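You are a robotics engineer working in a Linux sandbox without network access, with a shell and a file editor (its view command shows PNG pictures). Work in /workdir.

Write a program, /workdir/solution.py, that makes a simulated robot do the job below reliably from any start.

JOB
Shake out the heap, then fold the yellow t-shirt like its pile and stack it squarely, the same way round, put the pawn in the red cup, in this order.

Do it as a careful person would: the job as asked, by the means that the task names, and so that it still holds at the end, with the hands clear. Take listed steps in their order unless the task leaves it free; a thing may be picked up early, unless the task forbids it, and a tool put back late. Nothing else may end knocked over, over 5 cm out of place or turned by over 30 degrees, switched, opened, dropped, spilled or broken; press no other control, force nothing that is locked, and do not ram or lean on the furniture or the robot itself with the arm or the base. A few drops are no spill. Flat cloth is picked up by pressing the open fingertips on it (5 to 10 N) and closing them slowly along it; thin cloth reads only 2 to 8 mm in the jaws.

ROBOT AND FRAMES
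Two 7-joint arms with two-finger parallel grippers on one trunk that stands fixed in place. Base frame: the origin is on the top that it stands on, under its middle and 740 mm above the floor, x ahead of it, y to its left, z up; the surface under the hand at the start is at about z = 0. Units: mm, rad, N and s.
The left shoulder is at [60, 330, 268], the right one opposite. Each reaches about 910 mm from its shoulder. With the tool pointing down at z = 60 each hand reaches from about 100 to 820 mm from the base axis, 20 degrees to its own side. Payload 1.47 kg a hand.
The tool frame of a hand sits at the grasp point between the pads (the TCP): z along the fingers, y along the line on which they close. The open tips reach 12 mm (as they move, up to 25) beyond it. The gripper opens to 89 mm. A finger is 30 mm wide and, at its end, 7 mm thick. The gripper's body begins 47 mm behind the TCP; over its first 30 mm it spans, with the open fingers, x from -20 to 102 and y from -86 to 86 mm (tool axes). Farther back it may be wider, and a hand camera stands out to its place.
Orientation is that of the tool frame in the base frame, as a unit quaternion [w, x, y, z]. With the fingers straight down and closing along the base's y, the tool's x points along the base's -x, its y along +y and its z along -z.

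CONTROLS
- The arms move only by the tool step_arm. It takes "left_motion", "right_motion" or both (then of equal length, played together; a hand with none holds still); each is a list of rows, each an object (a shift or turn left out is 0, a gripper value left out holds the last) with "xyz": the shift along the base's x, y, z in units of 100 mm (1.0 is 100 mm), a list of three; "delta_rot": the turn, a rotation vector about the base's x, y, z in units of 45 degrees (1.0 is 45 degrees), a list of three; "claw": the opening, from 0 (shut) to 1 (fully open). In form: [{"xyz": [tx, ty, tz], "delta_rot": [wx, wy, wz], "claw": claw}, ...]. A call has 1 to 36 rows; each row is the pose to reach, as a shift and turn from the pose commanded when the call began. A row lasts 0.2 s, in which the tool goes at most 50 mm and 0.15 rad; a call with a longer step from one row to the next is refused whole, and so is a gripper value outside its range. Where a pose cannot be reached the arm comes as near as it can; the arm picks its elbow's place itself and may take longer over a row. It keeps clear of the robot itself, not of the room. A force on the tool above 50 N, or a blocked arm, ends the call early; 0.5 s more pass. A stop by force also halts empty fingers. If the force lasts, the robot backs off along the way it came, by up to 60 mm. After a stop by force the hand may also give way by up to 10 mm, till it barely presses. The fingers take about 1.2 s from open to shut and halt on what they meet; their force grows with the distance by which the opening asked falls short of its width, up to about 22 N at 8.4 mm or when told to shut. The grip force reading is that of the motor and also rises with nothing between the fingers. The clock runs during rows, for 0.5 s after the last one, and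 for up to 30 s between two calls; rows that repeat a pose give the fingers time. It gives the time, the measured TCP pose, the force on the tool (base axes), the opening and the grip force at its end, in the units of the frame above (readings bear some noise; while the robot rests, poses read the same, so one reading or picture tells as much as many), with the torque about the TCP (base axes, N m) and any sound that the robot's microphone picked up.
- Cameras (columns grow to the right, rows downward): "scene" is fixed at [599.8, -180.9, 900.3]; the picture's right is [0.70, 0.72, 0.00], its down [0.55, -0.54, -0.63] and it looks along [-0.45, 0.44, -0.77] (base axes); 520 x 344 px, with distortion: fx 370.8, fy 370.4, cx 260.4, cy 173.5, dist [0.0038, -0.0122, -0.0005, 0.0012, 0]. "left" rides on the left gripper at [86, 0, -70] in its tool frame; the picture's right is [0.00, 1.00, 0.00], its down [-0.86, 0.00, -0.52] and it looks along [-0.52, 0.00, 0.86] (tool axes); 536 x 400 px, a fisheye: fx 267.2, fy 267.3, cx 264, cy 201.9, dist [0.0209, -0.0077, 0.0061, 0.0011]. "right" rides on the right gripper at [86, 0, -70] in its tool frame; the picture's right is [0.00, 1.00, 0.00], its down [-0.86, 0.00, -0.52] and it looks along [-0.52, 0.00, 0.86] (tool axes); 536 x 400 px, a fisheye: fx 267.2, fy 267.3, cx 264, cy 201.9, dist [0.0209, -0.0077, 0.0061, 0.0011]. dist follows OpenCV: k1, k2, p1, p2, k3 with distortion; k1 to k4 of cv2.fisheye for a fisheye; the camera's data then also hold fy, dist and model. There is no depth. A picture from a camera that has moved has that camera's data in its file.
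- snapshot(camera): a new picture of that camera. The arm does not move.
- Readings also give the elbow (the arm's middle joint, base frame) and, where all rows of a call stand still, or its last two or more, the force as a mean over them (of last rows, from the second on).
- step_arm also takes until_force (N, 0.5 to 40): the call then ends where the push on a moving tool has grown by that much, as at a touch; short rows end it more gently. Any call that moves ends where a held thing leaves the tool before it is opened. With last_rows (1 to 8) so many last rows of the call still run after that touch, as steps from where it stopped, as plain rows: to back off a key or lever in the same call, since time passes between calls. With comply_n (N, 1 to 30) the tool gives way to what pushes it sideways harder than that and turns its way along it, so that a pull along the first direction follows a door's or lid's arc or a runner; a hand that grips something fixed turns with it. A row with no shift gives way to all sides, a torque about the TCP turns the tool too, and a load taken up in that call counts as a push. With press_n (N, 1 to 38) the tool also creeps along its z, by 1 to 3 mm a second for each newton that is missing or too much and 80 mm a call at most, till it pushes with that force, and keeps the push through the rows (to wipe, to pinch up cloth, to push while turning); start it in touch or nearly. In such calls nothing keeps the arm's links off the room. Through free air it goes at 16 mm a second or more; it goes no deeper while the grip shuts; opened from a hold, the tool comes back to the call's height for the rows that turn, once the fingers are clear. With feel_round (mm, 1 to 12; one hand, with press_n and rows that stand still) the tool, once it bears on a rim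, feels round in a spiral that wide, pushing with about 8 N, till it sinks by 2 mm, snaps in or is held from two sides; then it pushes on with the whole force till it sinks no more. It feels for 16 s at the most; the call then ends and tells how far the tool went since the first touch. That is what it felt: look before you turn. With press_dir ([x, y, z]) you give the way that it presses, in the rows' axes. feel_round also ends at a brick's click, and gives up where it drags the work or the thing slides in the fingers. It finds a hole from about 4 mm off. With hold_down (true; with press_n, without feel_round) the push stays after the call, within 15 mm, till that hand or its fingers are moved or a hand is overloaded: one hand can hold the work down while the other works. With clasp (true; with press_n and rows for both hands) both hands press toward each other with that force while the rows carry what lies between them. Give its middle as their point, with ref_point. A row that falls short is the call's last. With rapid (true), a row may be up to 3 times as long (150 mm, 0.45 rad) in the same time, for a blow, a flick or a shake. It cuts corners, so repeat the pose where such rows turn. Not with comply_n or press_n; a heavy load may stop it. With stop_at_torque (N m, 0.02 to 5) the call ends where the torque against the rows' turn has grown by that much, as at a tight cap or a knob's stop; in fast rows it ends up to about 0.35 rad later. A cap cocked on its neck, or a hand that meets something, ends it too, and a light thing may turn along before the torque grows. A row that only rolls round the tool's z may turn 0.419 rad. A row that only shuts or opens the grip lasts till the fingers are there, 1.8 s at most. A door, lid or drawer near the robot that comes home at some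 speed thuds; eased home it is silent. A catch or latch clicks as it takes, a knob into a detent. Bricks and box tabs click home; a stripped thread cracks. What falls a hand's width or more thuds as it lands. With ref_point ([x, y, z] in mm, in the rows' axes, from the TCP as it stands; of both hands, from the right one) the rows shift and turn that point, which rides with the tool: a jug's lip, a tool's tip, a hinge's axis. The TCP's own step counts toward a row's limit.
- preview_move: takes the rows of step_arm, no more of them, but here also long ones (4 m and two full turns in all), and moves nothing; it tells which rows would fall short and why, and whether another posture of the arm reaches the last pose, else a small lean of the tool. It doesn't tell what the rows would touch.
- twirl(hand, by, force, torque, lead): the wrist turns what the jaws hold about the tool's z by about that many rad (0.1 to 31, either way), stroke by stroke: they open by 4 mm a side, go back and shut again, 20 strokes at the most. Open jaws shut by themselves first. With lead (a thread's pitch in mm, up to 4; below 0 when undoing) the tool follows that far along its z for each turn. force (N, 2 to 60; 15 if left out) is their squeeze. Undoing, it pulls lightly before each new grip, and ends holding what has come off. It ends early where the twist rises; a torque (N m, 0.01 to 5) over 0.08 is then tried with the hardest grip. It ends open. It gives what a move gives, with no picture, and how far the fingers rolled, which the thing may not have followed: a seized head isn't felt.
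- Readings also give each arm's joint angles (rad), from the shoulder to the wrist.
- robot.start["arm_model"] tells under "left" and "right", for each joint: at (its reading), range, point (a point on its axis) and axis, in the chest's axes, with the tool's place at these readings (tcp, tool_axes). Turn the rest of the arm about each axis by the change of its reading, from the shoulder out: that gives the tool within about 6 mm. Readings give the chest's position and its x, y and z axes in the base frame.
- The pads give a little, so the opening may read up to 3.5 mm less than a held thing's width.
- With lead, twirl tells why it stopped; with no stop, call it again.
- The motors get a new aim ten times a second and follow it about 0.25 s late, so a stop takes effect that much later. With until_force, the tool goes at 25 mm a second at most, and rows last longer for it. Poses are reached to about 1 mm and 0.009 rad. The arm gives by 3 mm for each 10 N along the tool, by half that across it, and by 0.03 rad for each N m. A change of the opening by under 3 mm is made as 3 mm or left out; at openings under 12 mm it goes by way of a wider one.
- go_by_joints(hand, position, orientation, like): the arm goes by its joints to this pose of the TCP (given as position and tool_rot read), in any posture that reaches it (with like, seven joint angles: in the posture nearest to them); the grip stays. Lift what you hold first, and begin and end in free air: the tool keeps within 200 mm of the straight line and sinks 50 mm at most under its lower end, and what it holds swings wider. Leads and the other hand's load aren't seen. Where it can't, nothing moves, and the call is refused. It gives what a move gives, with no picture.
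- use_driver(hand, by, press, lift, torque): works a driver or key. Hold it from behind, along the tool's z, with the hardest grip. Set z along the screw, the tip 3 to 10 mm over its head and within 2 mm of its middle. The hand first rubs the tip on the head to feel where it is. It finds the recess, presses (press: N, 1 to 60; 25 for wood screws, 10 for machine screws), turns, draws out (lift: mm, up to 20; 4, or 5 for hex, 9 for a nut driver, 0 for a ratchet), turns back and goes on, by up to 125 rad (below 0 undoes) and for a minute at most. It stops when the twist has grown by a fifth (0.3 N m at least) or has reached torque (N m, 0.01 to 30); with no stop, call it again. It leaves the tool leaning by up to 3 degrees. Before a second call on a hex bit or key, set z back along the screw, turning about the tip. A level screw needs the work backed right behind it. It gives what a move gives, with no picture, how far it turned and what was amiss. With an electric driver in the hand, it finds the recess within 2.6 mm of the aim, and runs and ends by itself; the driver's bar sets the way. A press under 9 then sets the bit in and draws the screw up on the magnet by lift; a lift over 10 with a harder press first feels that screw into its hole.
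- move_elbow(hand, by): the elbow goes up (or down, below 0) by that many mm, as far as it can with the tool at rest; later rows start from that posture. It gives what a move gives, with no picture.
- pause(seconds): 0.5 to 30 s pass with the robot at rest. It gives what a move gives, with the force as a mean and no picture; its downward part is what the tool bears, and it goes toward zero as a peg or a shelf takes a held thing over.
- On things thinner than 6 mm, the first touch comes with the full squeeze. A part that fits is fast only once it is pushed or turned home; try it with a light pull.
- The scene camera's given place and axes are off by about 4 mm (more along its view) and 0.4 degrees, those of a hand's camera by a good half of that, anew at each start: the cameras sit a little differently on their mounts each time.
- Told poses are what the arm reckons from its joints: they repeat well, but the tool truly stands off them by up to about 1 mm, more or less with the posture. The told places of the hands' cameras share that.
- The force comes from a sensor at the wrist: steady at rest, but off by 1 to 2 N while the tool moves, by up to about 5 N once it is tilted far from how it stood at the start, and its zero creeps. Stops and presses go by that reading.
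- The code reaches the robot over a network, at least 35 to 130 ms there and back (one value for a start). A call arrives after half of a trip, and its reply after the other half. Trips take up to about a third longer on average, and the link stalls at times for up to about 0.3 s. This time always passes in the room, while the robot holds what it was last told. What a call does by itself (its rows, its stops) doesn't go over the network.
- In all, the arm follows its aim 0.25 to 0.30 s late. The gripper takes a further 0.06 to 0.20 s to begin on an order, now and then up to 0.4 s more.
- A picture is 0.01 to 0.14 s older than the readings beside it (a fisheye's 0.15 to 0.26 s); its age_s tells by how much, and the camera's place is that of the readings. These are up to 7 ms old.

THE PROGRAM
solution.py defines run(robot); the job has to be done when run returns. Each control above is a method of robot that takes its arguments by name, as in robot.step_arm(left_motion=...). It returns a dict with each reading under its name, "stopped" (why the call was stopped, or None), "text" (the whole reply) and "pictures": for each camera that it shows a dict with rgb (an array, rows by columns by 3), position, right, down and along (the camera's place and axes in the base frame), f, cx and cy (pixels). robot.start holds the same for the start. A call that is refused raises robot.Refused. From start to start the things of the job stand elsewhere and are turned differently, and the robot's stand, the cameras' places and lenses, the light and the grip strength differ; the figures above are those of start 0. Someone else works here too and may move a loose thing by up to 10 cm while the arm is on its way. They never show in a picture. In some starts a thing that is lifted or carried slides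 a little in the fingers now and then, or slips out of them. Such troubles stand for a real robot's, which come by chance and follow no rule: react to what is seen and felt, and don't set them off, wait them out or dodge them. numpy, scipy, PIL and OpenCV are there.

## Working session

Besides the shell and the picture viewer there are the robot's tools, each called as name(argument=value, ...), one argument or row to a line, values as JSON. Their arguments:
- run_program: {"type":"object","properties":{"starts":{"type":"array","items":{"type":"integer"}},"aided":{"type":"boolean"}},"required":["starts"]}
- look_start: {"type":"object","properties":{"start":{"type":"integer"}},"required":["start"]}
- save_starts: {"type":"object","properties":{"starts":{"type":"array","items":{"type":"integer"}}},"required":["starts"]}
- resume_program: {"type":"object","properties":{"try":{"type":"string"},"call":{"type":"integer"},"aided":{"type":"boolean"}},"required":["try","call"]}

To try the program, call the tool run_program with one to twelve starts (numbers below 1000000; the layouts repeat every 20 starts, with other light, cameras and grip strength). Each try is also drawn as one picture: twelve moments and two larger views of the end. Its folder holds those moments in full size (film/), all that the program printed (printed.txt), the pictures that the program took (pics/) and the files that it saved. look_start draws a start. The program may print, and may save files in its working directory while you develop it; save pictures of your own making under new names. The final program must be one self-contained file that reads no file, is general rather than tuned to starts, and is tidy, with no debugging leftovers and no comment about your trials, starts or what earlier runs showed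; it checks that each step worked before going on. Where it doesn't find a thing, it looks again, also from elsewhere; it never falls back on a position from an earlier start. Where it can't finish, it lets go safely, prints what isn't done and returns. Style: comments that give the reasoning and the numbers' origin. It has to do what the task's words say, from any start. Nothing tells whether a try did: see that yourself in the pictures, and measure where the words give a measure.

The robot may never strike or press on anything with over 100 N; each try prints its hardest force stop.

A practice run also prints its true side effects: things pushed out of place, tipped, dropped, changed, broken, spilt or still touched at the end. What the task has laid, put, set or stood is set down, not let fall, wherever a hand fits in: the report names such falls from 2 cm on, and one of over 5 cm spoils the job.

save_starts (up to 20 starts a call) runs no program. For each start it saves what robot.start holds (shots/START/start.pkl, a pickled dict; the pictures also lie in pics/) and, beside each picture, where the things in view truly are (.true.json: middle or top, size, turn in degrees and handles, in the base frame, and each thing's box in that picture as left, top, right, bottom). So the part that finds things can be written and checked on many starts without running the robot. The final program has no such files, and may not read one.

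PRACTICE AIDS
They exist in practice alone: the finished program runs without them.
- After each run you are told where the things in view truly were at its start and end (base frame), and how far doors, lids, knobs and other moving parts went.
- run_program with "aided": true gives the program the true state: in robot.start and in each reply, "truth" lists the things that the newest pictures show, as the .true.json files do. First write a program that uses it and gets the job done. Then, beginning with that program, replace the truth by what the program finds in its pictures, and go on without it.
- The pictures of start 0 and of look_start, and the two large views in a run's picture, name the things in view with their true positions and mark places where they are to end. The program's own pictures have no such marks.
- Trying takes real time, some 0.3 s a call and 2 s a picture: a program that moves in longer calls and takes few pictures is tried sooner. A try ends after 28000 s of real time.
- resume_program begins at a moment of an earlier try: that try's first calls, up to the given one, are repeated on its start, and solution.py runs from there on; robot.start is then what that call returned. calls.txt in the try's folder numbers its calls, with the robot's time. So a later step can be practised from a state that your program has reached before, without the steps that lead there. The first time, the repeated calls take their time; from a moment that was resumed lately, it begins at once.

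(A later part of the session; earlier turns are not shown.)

```bash
cd /workdir; ls; ls src tools; cat src/a_motion.py
```

```text
dev
pics
runs
shots
solution.py
src
start0
tools
view
src:
a_motion.py
b_vision.py
c_job.py
v1.py
x1.py

tools:
env.py
fk.py
geo.py
ik.py
last.sh
lg.py
mk.py
orth.py
sheet.py
t_flat.py
t_vis.py
tab.py
"""Shake out the heap, fold the yellow t-shirt like its pile, stack it, and put the pawn in the red cup.

The shirt is hung by a tip to find its corners, spread face down with two hands, folded at both
sides and then in half, and turned over as it is laid on the pile. Each step is checked by the
jaws' opening and by a picture; a step that fails is repeated, or the shirt is spread anew.
Lengths are in mm, angles in degrees and forces in N.
"""
import cv2
import numpy as np
from scipy import ndimage, optimize
from scipy.spatial.transform import Rotation
import json, time  #DBG
T0 = time.time()  #DBG
def log(*a):  #DBG
    with open('log.txt', 'a') as f: print(*[np.round(x).astype(int).tolist() if isinstance(x, np.ndarray) else round(float(x), 2) if isinstance(x, (float, np.floating)) else x for x in a], file=f)  #DBG

HANDS = ('left', 'right')
SIDE = {'left': 1, 'right': -1}

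# The gripper, from its data sheet.
WIDE = 89.0         # full opening
TIP = 24.5          # how far the shut fingertips reach beyond the TCP
FINGER = 15.0       # half a finger's width
EYE = np.array([86.0, 0.0, -70.0 - TIP])    # the hand's camera, in tool axes from the fingertips
# The arm, from robot.start["arm_model"].
UPPER_ARM, FOREARM = 298.0, 351.0
WRIST_BACK, WRIST_ASIDE = 247.0, 76.0   # where joint 6 sits, from the TCP
STRETCH = (180.0, 635.0)                # shoulder to joint 6, with a reserve at both ends
ELBOW_OUT = 50.0    # the left elbow stays this near its shoulder's y, since a wall may stand there
# Outer points of the hand's camera, body and wrist, in tool axes from the fingertips.
HULL = np.array([[104, 0, -85], [104, 0, -115], [-65, 0, -125], [-65, 0, -165], [0, 62, -75],
                 [0, -62, -75], [0, 50, -270], [0, -50, -270], [50, 0, -270], [-50, 0, -270]], float)


class Setback(Exception):
    """A step did not work; the caller lets go and tries again."""


# ---------------------------------------------------------------- plane geometry

def unit(angle):
    return np.array([np.cos(np.radians(angle)), np.sin(np.radians(angle))])


def heading(vector):
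    return float(np.degrees(np.arctan2(vector[1], vector[0])))


def norm(vector):
    return float(np.linalg.norm(vector))


def wrap(angle, half=180.0):
    return (angle + half) % (2 * half) - half


class Frame:
    """Axes on the table: v runs along `angle`, u to the left of it."""

    def __init__(self, origin, angle):
        self.origin, self.angle = np.array(origin[:2], float), float(angle)
        self.u, self.v = unit(angle + 90), unit(angle)

    def at(self, u, v):
        return self.origin + np.multiply.outer(u, self.u) + np.multiply.outer(v, self.v)

    def local(self, points):
        offset = np.asarray(points)[..., :2] - self.origin
        return np.stack([offset @ self.u, offset @ self.v], -1)


# ---------------------------------------------------------------- poses
# A pose is [x, y, z, yaw, lean x, lean y]: the place of the shut fingertips, the way in which the
# camera stands out (the jaws close across it), and how far the fingers point away from plumb.

def pose(xy, z, yaw, lean=(0.0, 0.0)):
    return np.array([xy[0], xy[1], z, yaw, lean[0], lean[1]], float)


def shifted(p, by=(0.0, 0.0), up=0.0):
    return p + [by[0], by[1], up, 0, 0, 0]


def placed(p, xy=None, z=None):
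    return pose(p if xy is None else xy, p[2] if z is None else z, p[3], p[4:])


def leaning(p):
    return Rotation.from_rotvec([p[5], -p[4], 0], degrees=True)


def rotation(p):
    return leaning(p) * Rotation.from_euler('xz', [180, p[3]], degrees=True)


def tcp(p):
    return p[:3] - TIP * rotation(p).apply([0, 0, 1])


def in_turn(*stations):
    """Turn a series of {hand: pose} into {hand: series of poses}."""
    return {hand: [station[hand] for station in stations] for hand in stations[0]}


class Arms:
    """Moves the hands through fingertip poses and keeps the latest reading."""

    def __init__(self, robot):
        self.robot, self.reading = robot, robot.start
        self.shoulder = {hand: np.add(robot.start['chest position'], robot.start['arm_model'][hand]['point'][0])
                         for hand in HANDS}
        self.opening = {hand: self.reading[hand + '_opening'] for hand in HANDS}
        self.wall = np.inf      # x of the wall beyond the table, once it has been seen
        self.n = 0; self.truth = robot.start.get('truth')  #DBG

    def note(self, tag, hands=HANDS):  #DBG
        l = self.reading; self.n += 1  #DBG
        import sys; tag = tag or next(f.f_code.co_name for f in (sys._getframe(k) for k in range(2, 9)) if f.f_code.co_name not in ('go', 'play', 'swing', 'note', '<genexpr>'))  #DBG
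        log(f"[{self.n}] t={l['time_s']:.1f} r={time.time()-T0:.0f} {tag}", *[f"{h[0].upper()}{self.now(h).round().astype(int).tolist()} F{np.round(l[h+'_contact_force']).astype(int).tolist()} o={l[h+'_opening']} q={np.round(l[h+'_joint angles'],1).tolist()}" for h in hands], f"ey={l['left_elbow'][1]:.0f}" if l['left_elbow'][1] > 365 else '', ('STOP ' + l['stopped'][:110]) if l['stopped'] else '', *['NOTE ' + x[:170] for x in l['text'].split('\n') if any(k in x for k in ('short', 'sound', 'hardest press', 'reach', 'clear'))])  #DBG
    def now(self, hand):
        w, x, y, z = self.reading[hand + '_tool_rot']
        tool = Rotation.from_quat([x, y, z, w])
        along = tool.apply([0, 0, 1])
        tips = self.reading[hand + '_position'] + TIP * along
        p = pose(tips, tips[2], 0, np.degrees(np.arccos(np.clip(-along[2], -1, 1))) * unit(heading(along)))
        # The joints tell which full turn the wrist is on, so that it is never wound into its stop.
        joints = self.reading[hand + '_joint angles']
        rough = -SIDE[hand] * np.degrees(joints[0] + joints[2] - joints[6])
        p[3] = rough + wrap(heading((leaning(p).inv() * tool).apply([1, 0, 0])) - rough)
        return p

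    def gap(self, hand):
        return self.reading[hand + '_opening']

    def force(self, hand):
        return np.array(self.reading[hand + '_contact_force'])

    def azimuth(self, hand, point):
        return heading(point[:2] - self.shoulder[hand][:2])

    def strain(self, hand, p):
        """By how many mm and degrees a pose breaks the limits of the arm and the room."""
        tool = rotation(p)
        top = p[:3] - (WRIST_BACK + TIP) * tool.apply([0, 0, 1])
        azimuth = self.azimuth(hand, top)
        wrist = top - WRIST_ASIDE * leaning(p).apply([*unit(azimuth), 0]) - self.shoulder[hand]
        stretch = norm(wrist)
        bend = (UPPER_ARM ** 2 + stretch ** 2 - FOREARM ** 2) / (2 * UPPER_ARM * stretch)
        rise = np.arctan2(wrist[2], norm(wrist[:2])) + np.arccos(np.clip(bend, -1, 1))
        elbow_out = UPPER_ARM * np.cos(rise) * unit(azimuth)[1] if hand == 'left' and azimuth < 0 else 0
        excess = (stretch - STRETCH[1], STRETCH[0] - stretch, elbow_out - ELBOW_OUT,
                  abs(p[3] - azimuth) - 155,                                # joint 7 ends at 175
                  p[0] + tool.apply(HULL)[:, 0].max() - (self.wall - 12))
        return sum(max(0.0, amount) for amount in excess)

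    def eased(self, poses, along=None):
        """Add to all of {hand: pose} the least common lean (along one way, if given) that fits."""
        ways = [unit(angle) for angle in range(0, 360, 30)] if along is None else [along, -along]
        best = (np.inf, poses)
        for amount in range(0, 56, 4):
            if amount >= best[0]:
                break
            for way in ways:
                trial = {hand: p + [0, 0, 0, 0, *(amount * way)] for hand, p in poses.items()}
                cost = amount + 3 * sum(self.strain(hand, p) for hand, p in trial.items())
                if cost < best[0]:
                    best = (cost, trial)
        if best[0] > 70: log('STRAIN', best[0], *best[1].values())  #DBG
        return best[1]

    def stance(self, hand, points, closing):
        """A pose at the first point, with the jaws along `closing`, that reaches all the points.

        It leans only about the closing line, so that both fingertips meet the table together.
        """
        azimuth = self.azimuth(hand, points[0])
        options = []
        for yaw in (azimuth + wrap(closing + quarter - azimuth) for quarter in (90, -90)):
            for lean in range(-40, 51, 5):
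                poses = [pose(point, 0, yaw, lean * unit(yaw)) for point in points]
                cost = abs(lean) + 0.1 * abs(yaw - azimuth) + 3 * sum(self.strain(hand, p) for p in poses)
                options.append((cost, poses[0]))
        if min(o[0] for o in options) > 70: log('STRAIN stance', hand, min(o[0] for o in options), *points)  #DBG
        return min(options, key=lambda option: option[0])[1]

    def vantage(self, hand, xy, height):
        """A pose whose camera looks down on xy from that height, or from as near it as it can.

        With a lean of 14 degrees toward the camera, plumb lies in the middle of the picture's
        clear part; the picture's long side is best laid along y.
        """
        outward = unit(self.azimuth(hand, np.asarray(xy)))
        options = []
        for yaw in range(-180, 181, 20):
            for lean in (14, 2, 26):
                for aside in (0, 50, 100, -50):
                    p = pose((0, 0), 0, yaw, lean * unit(yaw))
                    p[:3] = [*(xy + aside * outward), height] - rotation(p).apply(EYE)
                    cost = 3 * self.strain(hand, p) + 0.2 * abs(yaw) + abs(lean - 14) + 0.5 * abs(aside)
                    options.append((cost, p))
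        return min(options, key=lambda option: option[0])[1]

    def play(self, paths, **options):
        """Run {hand: [(pose, opening or None), ...]} row by row, 36 rows to a call."""
        count, done = len(next(iter(paths.values()))), 0
        while done < count:
            batch = {hand: path[done:done + 36] for hand, path in paths.items()}
            holding = [hand for hand in paths if self.opening[hand] == 0]
            motions = {}
            for hand, path in batch.items():
                start = self.now(hand)
                motions[hand + '_motion'] = rows = []
                for p, opening in path:
                    if opening is not None:
                        self.opening[hand] = opening
                    turn = rotation(p) * rotation(start).inv()
                    rows.append({'xyz': ((tcp(p) - tcp(start)) / 100).tolist(),
                                 'delta_rot': (turn.as_rotvec(degrees=True) / 45).tolist(),
                                 'claw': float(np.clip(self.opening[hand] / WIDE, 0, 1))})
            self.reading = self.robot.step_arm(**motions, **options)
            self.note('', paths)  #DBG
            stopped = self.reading['stopped']
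            if not stopped:
                done += 36
            elif 'until_force' in options:
                return
            elif 'left the tool' in stopped and not any(self.opening[hand] == 0 for hand in holding):
                # Cloth that drops off open fingers ends the call too: go on from the nearest row.
                misses = sum(np.linalg.norm([p - self.now(hand) for p, _ in path], axis=1)
                             for hand, path in batch.items())
                done += int(np.argmin(misses)) + 1
            else:
                raise Setback(stopped)

    def go(self, goals, step=45.0, turn=8.0, opening=None, hold=0, **options):
        """Move in straight lines through {hand: pose or list of poses}.

        `step` (mm) and `turn` limit a row, a little under the robot's 50 mm and 0.15 rad; `step`
        and `opening` may also be lists, with one value for each leg.
        """
        goals = {hand: goal if isinstance(goal, list) else [goal] for hand, goal in goals.items()}
        here = {hand: self.now(hand) for hand in goals}
        paths = {hand: [] for hand in goals}
        for leg in range(len(next(iter(goals.values())))):
            leg_step = step[leg] if isinstance(step, list) else step
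            leg_opening = opening[leg] if isinstance(opening, list) else opening
            ways = {hand: goals[hand][leg] - here[hand] for hand in goals}
            rows = max(1, *(int(np.ceil(max(norm(way[:3]) / leg_step, norm(way[3:]) / turn)))
                            for way in ways.values()))
            for hand, way in ways.items():
                paths[hand] += [(here[hand] + way * (row + 1) / rows, leg_opening) for row in range(rows)]
                here[hand] = goals[hand][leg]
        self.play({hand: path + path[-1:] * hold for hand, path in paths.items()}, **options)

    def swing(self, hand, p):
        """Go through free air by the joints, which also puts the elbow back straight up."""
        azimuth = self.azimuth(hand, p)
        radius = norm(tcp(p)[:2] - self.shoulder[hand][:2])
        pitch = (radius - 480) / 300 + (330 - p[2]) / 500   # rough; it only picks the posture
        mirror = -SIDE[hand]
        like = [mirror * np.radians(azimuth), pitch, 0, 2.0, 0, 1.2, mirror * np.radians(azimuth - p[3])]
        x, y, z, w = rotation(p).as_quat()
        try:
            self.reading = self.robot.go_by_joints(hand=hand, position=tcp(p).tolist(),
                                                   orientation=[w, x, y, z], like=like)
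        except self.robot.Refused as refusal:
            log('REFUSED', refusal)  #DBG
            return self.go({hand: p})
        self.note('swing', [hand])  #DBG
        if self.reading['stopped']:
            raise Setback(self.reading['stopped'])

    def rise(self, z, hands=HANDS):
        """Take empty hands straight up to z at least, and open them wide for the cameras."""
        goals = {hand: placed(self.now(hand), z=max(z, self.now(hand)[2])) for hand in hands
                 if self.now(hand)[2] < z - 10 or self.opening[hand] < WIDE - 3}
        if goals:
            self.go(goals, opening=WIDE)

    def picture(self, hand, name=None):
        reply = self.robot.snapshot(camera=hand)
        self.n += 1; p = reply['pictures'][hand]; self.truth = reply.get('truth'); t = next((t for t in self.truth or [] if t['name'] == 'yellow t-shirt'), None)  #DBG
        import sys; name = name or next(f.f_code.co_name for f in (sys._getframe(k) for k in range(1, 9)) if f.f_code.co_name not in ('look', 'view', 'look_at_shirt', 'picture', '<genexpr>'))  #DBG
        log(f'[{self.n}] snap', hand, name, {k: np.round(t[k]).astype(int).tolist() if k != 'lies_open' else t[k] for k in ('own_corners', 'neck', 'top_z', 'lies_open')} if t else '')  #DBG
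        cv2.imwrite(f'v{self.n:03d}_{name}.png', p['rgb'][:, :, ::-1])  #DBG
        json.dump({**{k: (v.tolist() if isinstance(v, np.ndarray) else v) for k, v in p.items() if k != 'rgb'}, 'truth': t, 'all': self.truth}, open(f'v{self.n:03d}_{name}.json', 'w'))  #DBG
        return reply['pictures'][hand]
```

```bash
cd /workdir; cat src/b_vision.py
```

```text
# ---------------------------------------------------------------- seeing

CELL = 2.0
GRID = np.stack(np.meshgrid(np.arange(0, 850, CELL), np.arange(-850, 850, CELL), indexing='ij'), -1)
# The part of a hand camera's picture that its own open fingers and palm cover, in pixels.
BLIND = np.array([[0, 400], [0, 345], [85, 300], [135, 232], [170, 232], [192, 290], [178, 348],
                  [356, 348], [342, 290], [364, 232], [398, 232], [450, 300], [536, 345], [536, 400]])

# The shirt as measured lying flat: u across it, v from the hem to the neck.
HALF_WIDTH, ARMPIT, LENGTH = 143.0, 222.0, 380.0
BODY = np.array([[HALF_WIDTH, 0], [HALF_WIDTH, ARMPIT], [HALF_WIDTH, 325], [125, 343], [48, LENGTH], [0, 370]])
BODY = np.vstack([BODY, BODY[-2::-1] * [-1, 1]])
SLEEVES = np.array([[185, 215], [225, 290], [125, 345], [-125, 345], [-225, 290], [-185, 215]], float)
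# Its kite print: from the teal quarter to the red one is 41 degrees right of the way to the collar.
KITE_SLANT = 41.0


def project(picture, points):
    """Pixels at which points show in a fisheye picture."""
    offset = np.asarray(points, float) - picture['position']
    x, y, z = offset @ picture['right'], offset @ picture['down'], offset @ picture['along']
    radius = np.hypot(x, y) + 1e-9
    angle = np.arctan2(radius, z)
    bent = angle * np.polyval([*picture['dist'][3::-1], 1], angle ** 2)
    scale = np.where(angle < 1.3, bent, 9) / radius
    return np.stack([picture['f'] * x * scale + picture['cx'], picture['fy'] * y * scale + picture['cy']], -1)


def cells(points):
    return (np.asarray(points, float)[..., :2] - GRID[0, 0]) / CELL


def sample(field, points):
    return ndimage.map_coordinates(field, np.moveaxis(cells(points), -1, 0), order=1, mode='nearest')


def hull_region(points):
    mask = np.zeros(GRID.shape[:2], np.uint8)
    cv2.fillConvexPoly(mask, cv2.convexHull(np.round(cells(points)[:, ::-1]).astype(np.int32)), 1)
    return mask > 0


def near(point, radius):
    return np.linalg.norm(GRID - point[:2], axis=2) < radius


def morph(mask, operation, size):
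    width = 2 * int(size / CELL / 2) + 1
    disc = cv2.getStructuringElement(cv2.MORPH_ELLIPSE, (width, width))
    return cv2.morphologyEx(mask.astype(np.uint8), operation, disc) > 0


def blobs(mask, least=0.0):
    """The connected parts of at least that many square mm, largest first."""
    labels, _ = ndimage.label(mask)
    areas = np.bincount(labels.ravel())[1:] * CELL ** 2
    return [labels == index + 1 for index in np.argsort(-areas) if areas[index] >= least]


def area(mask):
    return mask.sum() * CELL ** 2


def outside_by(mask):
    """Distance from the mask's outline, negative within it."""
    return (ndimage.distance_transform_edt(~mask) - ndimage.distance_transform_edt(mask)) * CELL


def along_edges(corners, spacing=12.0):
    return np.vstack([np.linspace(a, b, max(2, int(norm(b - a) / spacing)), endpoint=False)
                      for a, b in zip(corners[:-1], corners[1:])])


# The lines that a flat shirt's outline follows (not at the sleeves, which lie as they fall) ...
FLAT_OUTLINE = np.vstack([along_edges(BODY[3:8]), along_edges(np.vstack([BODY[-2:], BODY[:2]]))])
# ... and those that show as soon as its lower part lies flat.
HEM_OUTLINE = along_edges(np.array([[HALF_WIDTH, 150], [HALF_WIDTH, 0], [-HALF_WIDTH, 0], [-HALF_WIDTH, 150]]))


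class View:
    """A hand camera's picture, redrawn from straight above on the plane at height z."""

    def __init__(self, picture, z=4.0):
        self.picture, self.z, self.eye = picture, z, np.array(picture['position'], float)
        usable = np.zeros(picture['rgb'].shape[:2], np.uint8)
        cv2.circle(usable, (int(picture['cx']), int(picture['cy'])), 285, 1, -1)
        cv2.fillPoly(usable, [BLIND], 0)
        usable[:2] = usable[:, :2] = usable[:, -2:] = 0
        pixels = project(picture, np.dstack([GRID, np.full(GRID.shape[:2], z)])).astype(np.float32)
        self.seen = cv2.remap(usable, pixels, None, cv2.INTER_NEAREST) > 0
        smooth = cv2.GaussianBlur(picture['rgb'].astype(np.float32), (0, 0), 0.7)
        rgb = cv2.remap(smooth, pixels, None, cv2.INTER_LINEAR) + 1
        # The pale table sets the white, which takes out the light and the camera's colour cast.
        around = rgb[self.seen & near(self.eye, 450)]
        table = around[(around[:, 2] > 0.55 * around[:, 0]) & (around[:, 0] > 0.7 * around[:, 1])
                       & (around.min(1) > 50)]
        self.rgb = rgb / np.median(table if len(table) else rgb.reshape(-1, 3), 0)
        r, g, b = np.moveaxis(self.rgb, 2, 0)
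        # The cloth has g/r 0.8 and b/r 0.3; the limits lie halfway to the table and to red.
        self.yellow = self.seen & (b < 0.62 * r) & (g > 0.62 * r) & (g < r) & (r > 0.12)
        self.red = self.seen & (g < 0.55 * r) & (b < 0.6 * r) & (r > 0.2)
        self.teal = self.seen & (g > 1.3 * r) & (b > g) & (g > 0.15)
        self.wood = self.seen & (b > 0.38 * r) & (b < 0.78 * r) & (g > 0.68 * r) & (g < 0.97 * r) & (r > 0.2)
        self.pale = self.seen & (np.abs(g / r - 1) < 0.2) & (np.abs(b / r - 1) < 0.3) & (r > 0.3)

    def cast(self, points, z):
        """Where points at height z show in this view."""
        return self.eye[:2] + (points - self.eye[:2]) * (self.eye[2] - self.z) / (self.eye[2] - z)

    def kites(self):
        """A frame for each whole kite print: its middle, and the way to the collar."""
        found = []
        for spot in blobs(self.teal, 120):
            teal = GRID[spot].mean(0)
            red = self.red & near(teal, 50)
            if area(spot) < 1200 and 100 < area(red) < 1000 and self.yellow[near(teal, 70)].mean() > 0.45:
                red = GRID[red].mean(0)
                found.append(Frame((teal + red) / 2, wrap(heading(red - teal) + KITE_SLANT)))
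        return found


def fit_outline(mask, outline):
    """The frame that lays the outline's points best on the mask's edge, and their misses."""
    field, middle = outside_by(mask), GRID[mask].mean(0)

    def misses(guess):
        return sample(field, Frame(guess, guess[2]).at(*outline.T))

    guesses = [[*(middle - back * unit(angle)), angle] for angle in range(0, 360, 10) for back in (140, 165, 190)]
    guesses.sort(key=lambda guess: np.abs(misses(guess)).mean())
    fits = [optimize.least_squares(misses, guess, loss='soft_l1', f_scale=3, x_scale=[1, 1, 0.3])
            for guess in guesses[:8]]
    best = min(fits, key=lambda fit: fit.cost)
    return Frame(best.x, wrap(best.x[2])), np.abs(best.fun)


def box_around(mask, angle):
    """The frame of the smallest box round the mask, turned nearest to `angle`, and its size."""
    points = GRID[mask]
    turn = cv2.minAreaRect(points.astype(np.float32))[2]
    frame = Frame((0, 0), angle + wrap(turn - angle, 45))
    low, high = frame.local(points).min(0), frame.local(points).max(0)
    return Frame(frame.at(*(low + high) / 2), frame.angle), high - low + CELL


def extent(frame, mask, u=None, v=None, band=10.0):
    """Where the mask begins and ends on the line at that u or at that v."""
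    local = frame.local(GRID[mask])
    across = 0 if v is None else 1
    line = local[np.abs(local[:, across] - (u if v is None else v)) < band, 1 - across]
    if not len(line):
        raise Setback('the cloth is not where it was left')
    return line.min(), line.max()


def far_wall(view):
    """The x at which the pale table ends ahead of the robot."""
    band = np.abs(GRID[0, :, 1] - view.eye[1]) < 250
    return GRID[view.pale[:, band].mean(1) > 0.3, 0, 0].max()


def height_from(sightings):
    """The height at which the rays of two (view, point in it) meet best."""
    (one, a), (other, b) = sightings
    slope_a, slope_b = ((view.eye[:2] - point) / (view.eye[2] - view.z) for view, point in sightings)
    apart = (a + slope_a * (other.z - one.z)) - b
    closing = slope_a - slope_b
    return other.z - apart @ closing / (closing @ closing + 0.005)   # parallel rays change nothing


def box_corners(frame, half):
    return frame.at(half[0] * np.array([-1, 1, 1, -1]), half[1] * np.array([-1, -1, 1, 1]))


def fit_folded(mask, kite):
    """The frame and size of a folded shirt, from its kite and the straight parts of its outline."""
    field = outside_by(mask)
    run = np.linspace(-1, 1, 12)
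    one = np.ones_like(run)

    def misses(guess):
        frame, half_u, half_v = Frame(guess, guess[2]), guess[3] / 2, guess[4] / 2
        # Both sides, the fold, and the back of the neck, which lies 10 mm under the collar's tips.
        u = np.r_[half_u * one, -half_u * one, 0.6 * half_u * run, 25 * run]
        v = np.r_[0.65 * half_v * run, 0.65 * half_v * run, -half_v * one, (half_v - 10) * one]
        return np.r_[sample(field, frame.at(u, v)), 3 * frame.local(kite.origin)[0]]

    best = optimize.least_squares(misses, [*kite.origin, kite.angle, 170, 190], loss='soft_l1', f_scale=2).x
    return Frame(best, best[2]), best[3:]


def tip_at(mask, point):
    """A point on the cloth's edge, and the way from there into the cloth."""
    inward = GRID[mask & near(point, 45)].mean(0) - point
    return point, inward / norm(inward)


def tips_of(mask):
    """The cloth's tips, those that stick out farthest and are most pointed first."""
    points = GRID[mask & ~morph(mask, cv2.MORPH_ERODE, 4)]
    cover = cv2.GaussianBlur(mask.astype(np.float32), (0, 0), 15 / CELL)
    score = np.linalg.norm(points - GRID[mask].mean(0), axis=1) - 300 * sample(cover, points)
    tips = []
    for point in points[np.argsort(-score)]:
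        if all(norm(point - other) > 60 for other, _ in tips):
            tips.append(tip_at(mask, point))
    return tips


def farthest(mask, score):
    """The cloth's tip at which a function of the place is greatest."""
    points = GRID[mask]
    return tip_at(mask, points[np.argmax(score(points))])


def pawns_in(view):
    """The middles of small wooden things that stand alone on the table, most pawn-sized first."""
    cloth = np.any(blobs(view.yellow, 4000) or [np.zeros_like(view.seen)], axis=0)
    found = []
    for spot in blobs(morph(view.wood & ~morph(cloth, cv2.MORPH_DILATE, 16), cv2.MORPH_OPEN, 6), 200):
        middle = GRID[spot].mean(0)
        ring = near(middle, 50) & ~near(middle, 34)
        # Seen from above it is 24 mm across; seen aslant, up to 60 mm long.
        if area(spot) < 1500 and not (spot & ring).any() and view.pale[ring].mean() > 0.55:
            found.append((abs(np.log(area(spot) / 600)), middle))
    return [middle for _, middle in sorted(found, key=lambda entry: entry[0])]


def cups_in(view):
    """The middle and radius of the rim of each large red thing, for a view at the rim's height."""
    found = []
    for spot in blobs(morph(view.red, cv2.MORPH_CLOSE, 8), 2500):
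        # Only the half of the outline that faces away from the camera is sure to be the rim.
        outline = cv2.convexHull(GRID[spot].astype(np.float32))[:, 0]
        outline = along_edges(np.vstack([outline, outline[:1]]), 3.0)
        outline = outline[sample(outside_by(spot), outline) < 3]
        middle = GRID[spot].mean(0)
        away = middle - view.eye[:2]
        if norm(away) > 40:
            outline = outline[(outline - middle) @ away / norm(away) > -10]
        fit = optimize.least_squares(lambda c: np.linalg.norm(outline - c[:2], axis=1) - c[2],
                                     [*middle, 45], loss='soft_l1').x
        if 30 < fit[2] < 65:
            found.append((fit[:2], fit[2]))
    return found
```

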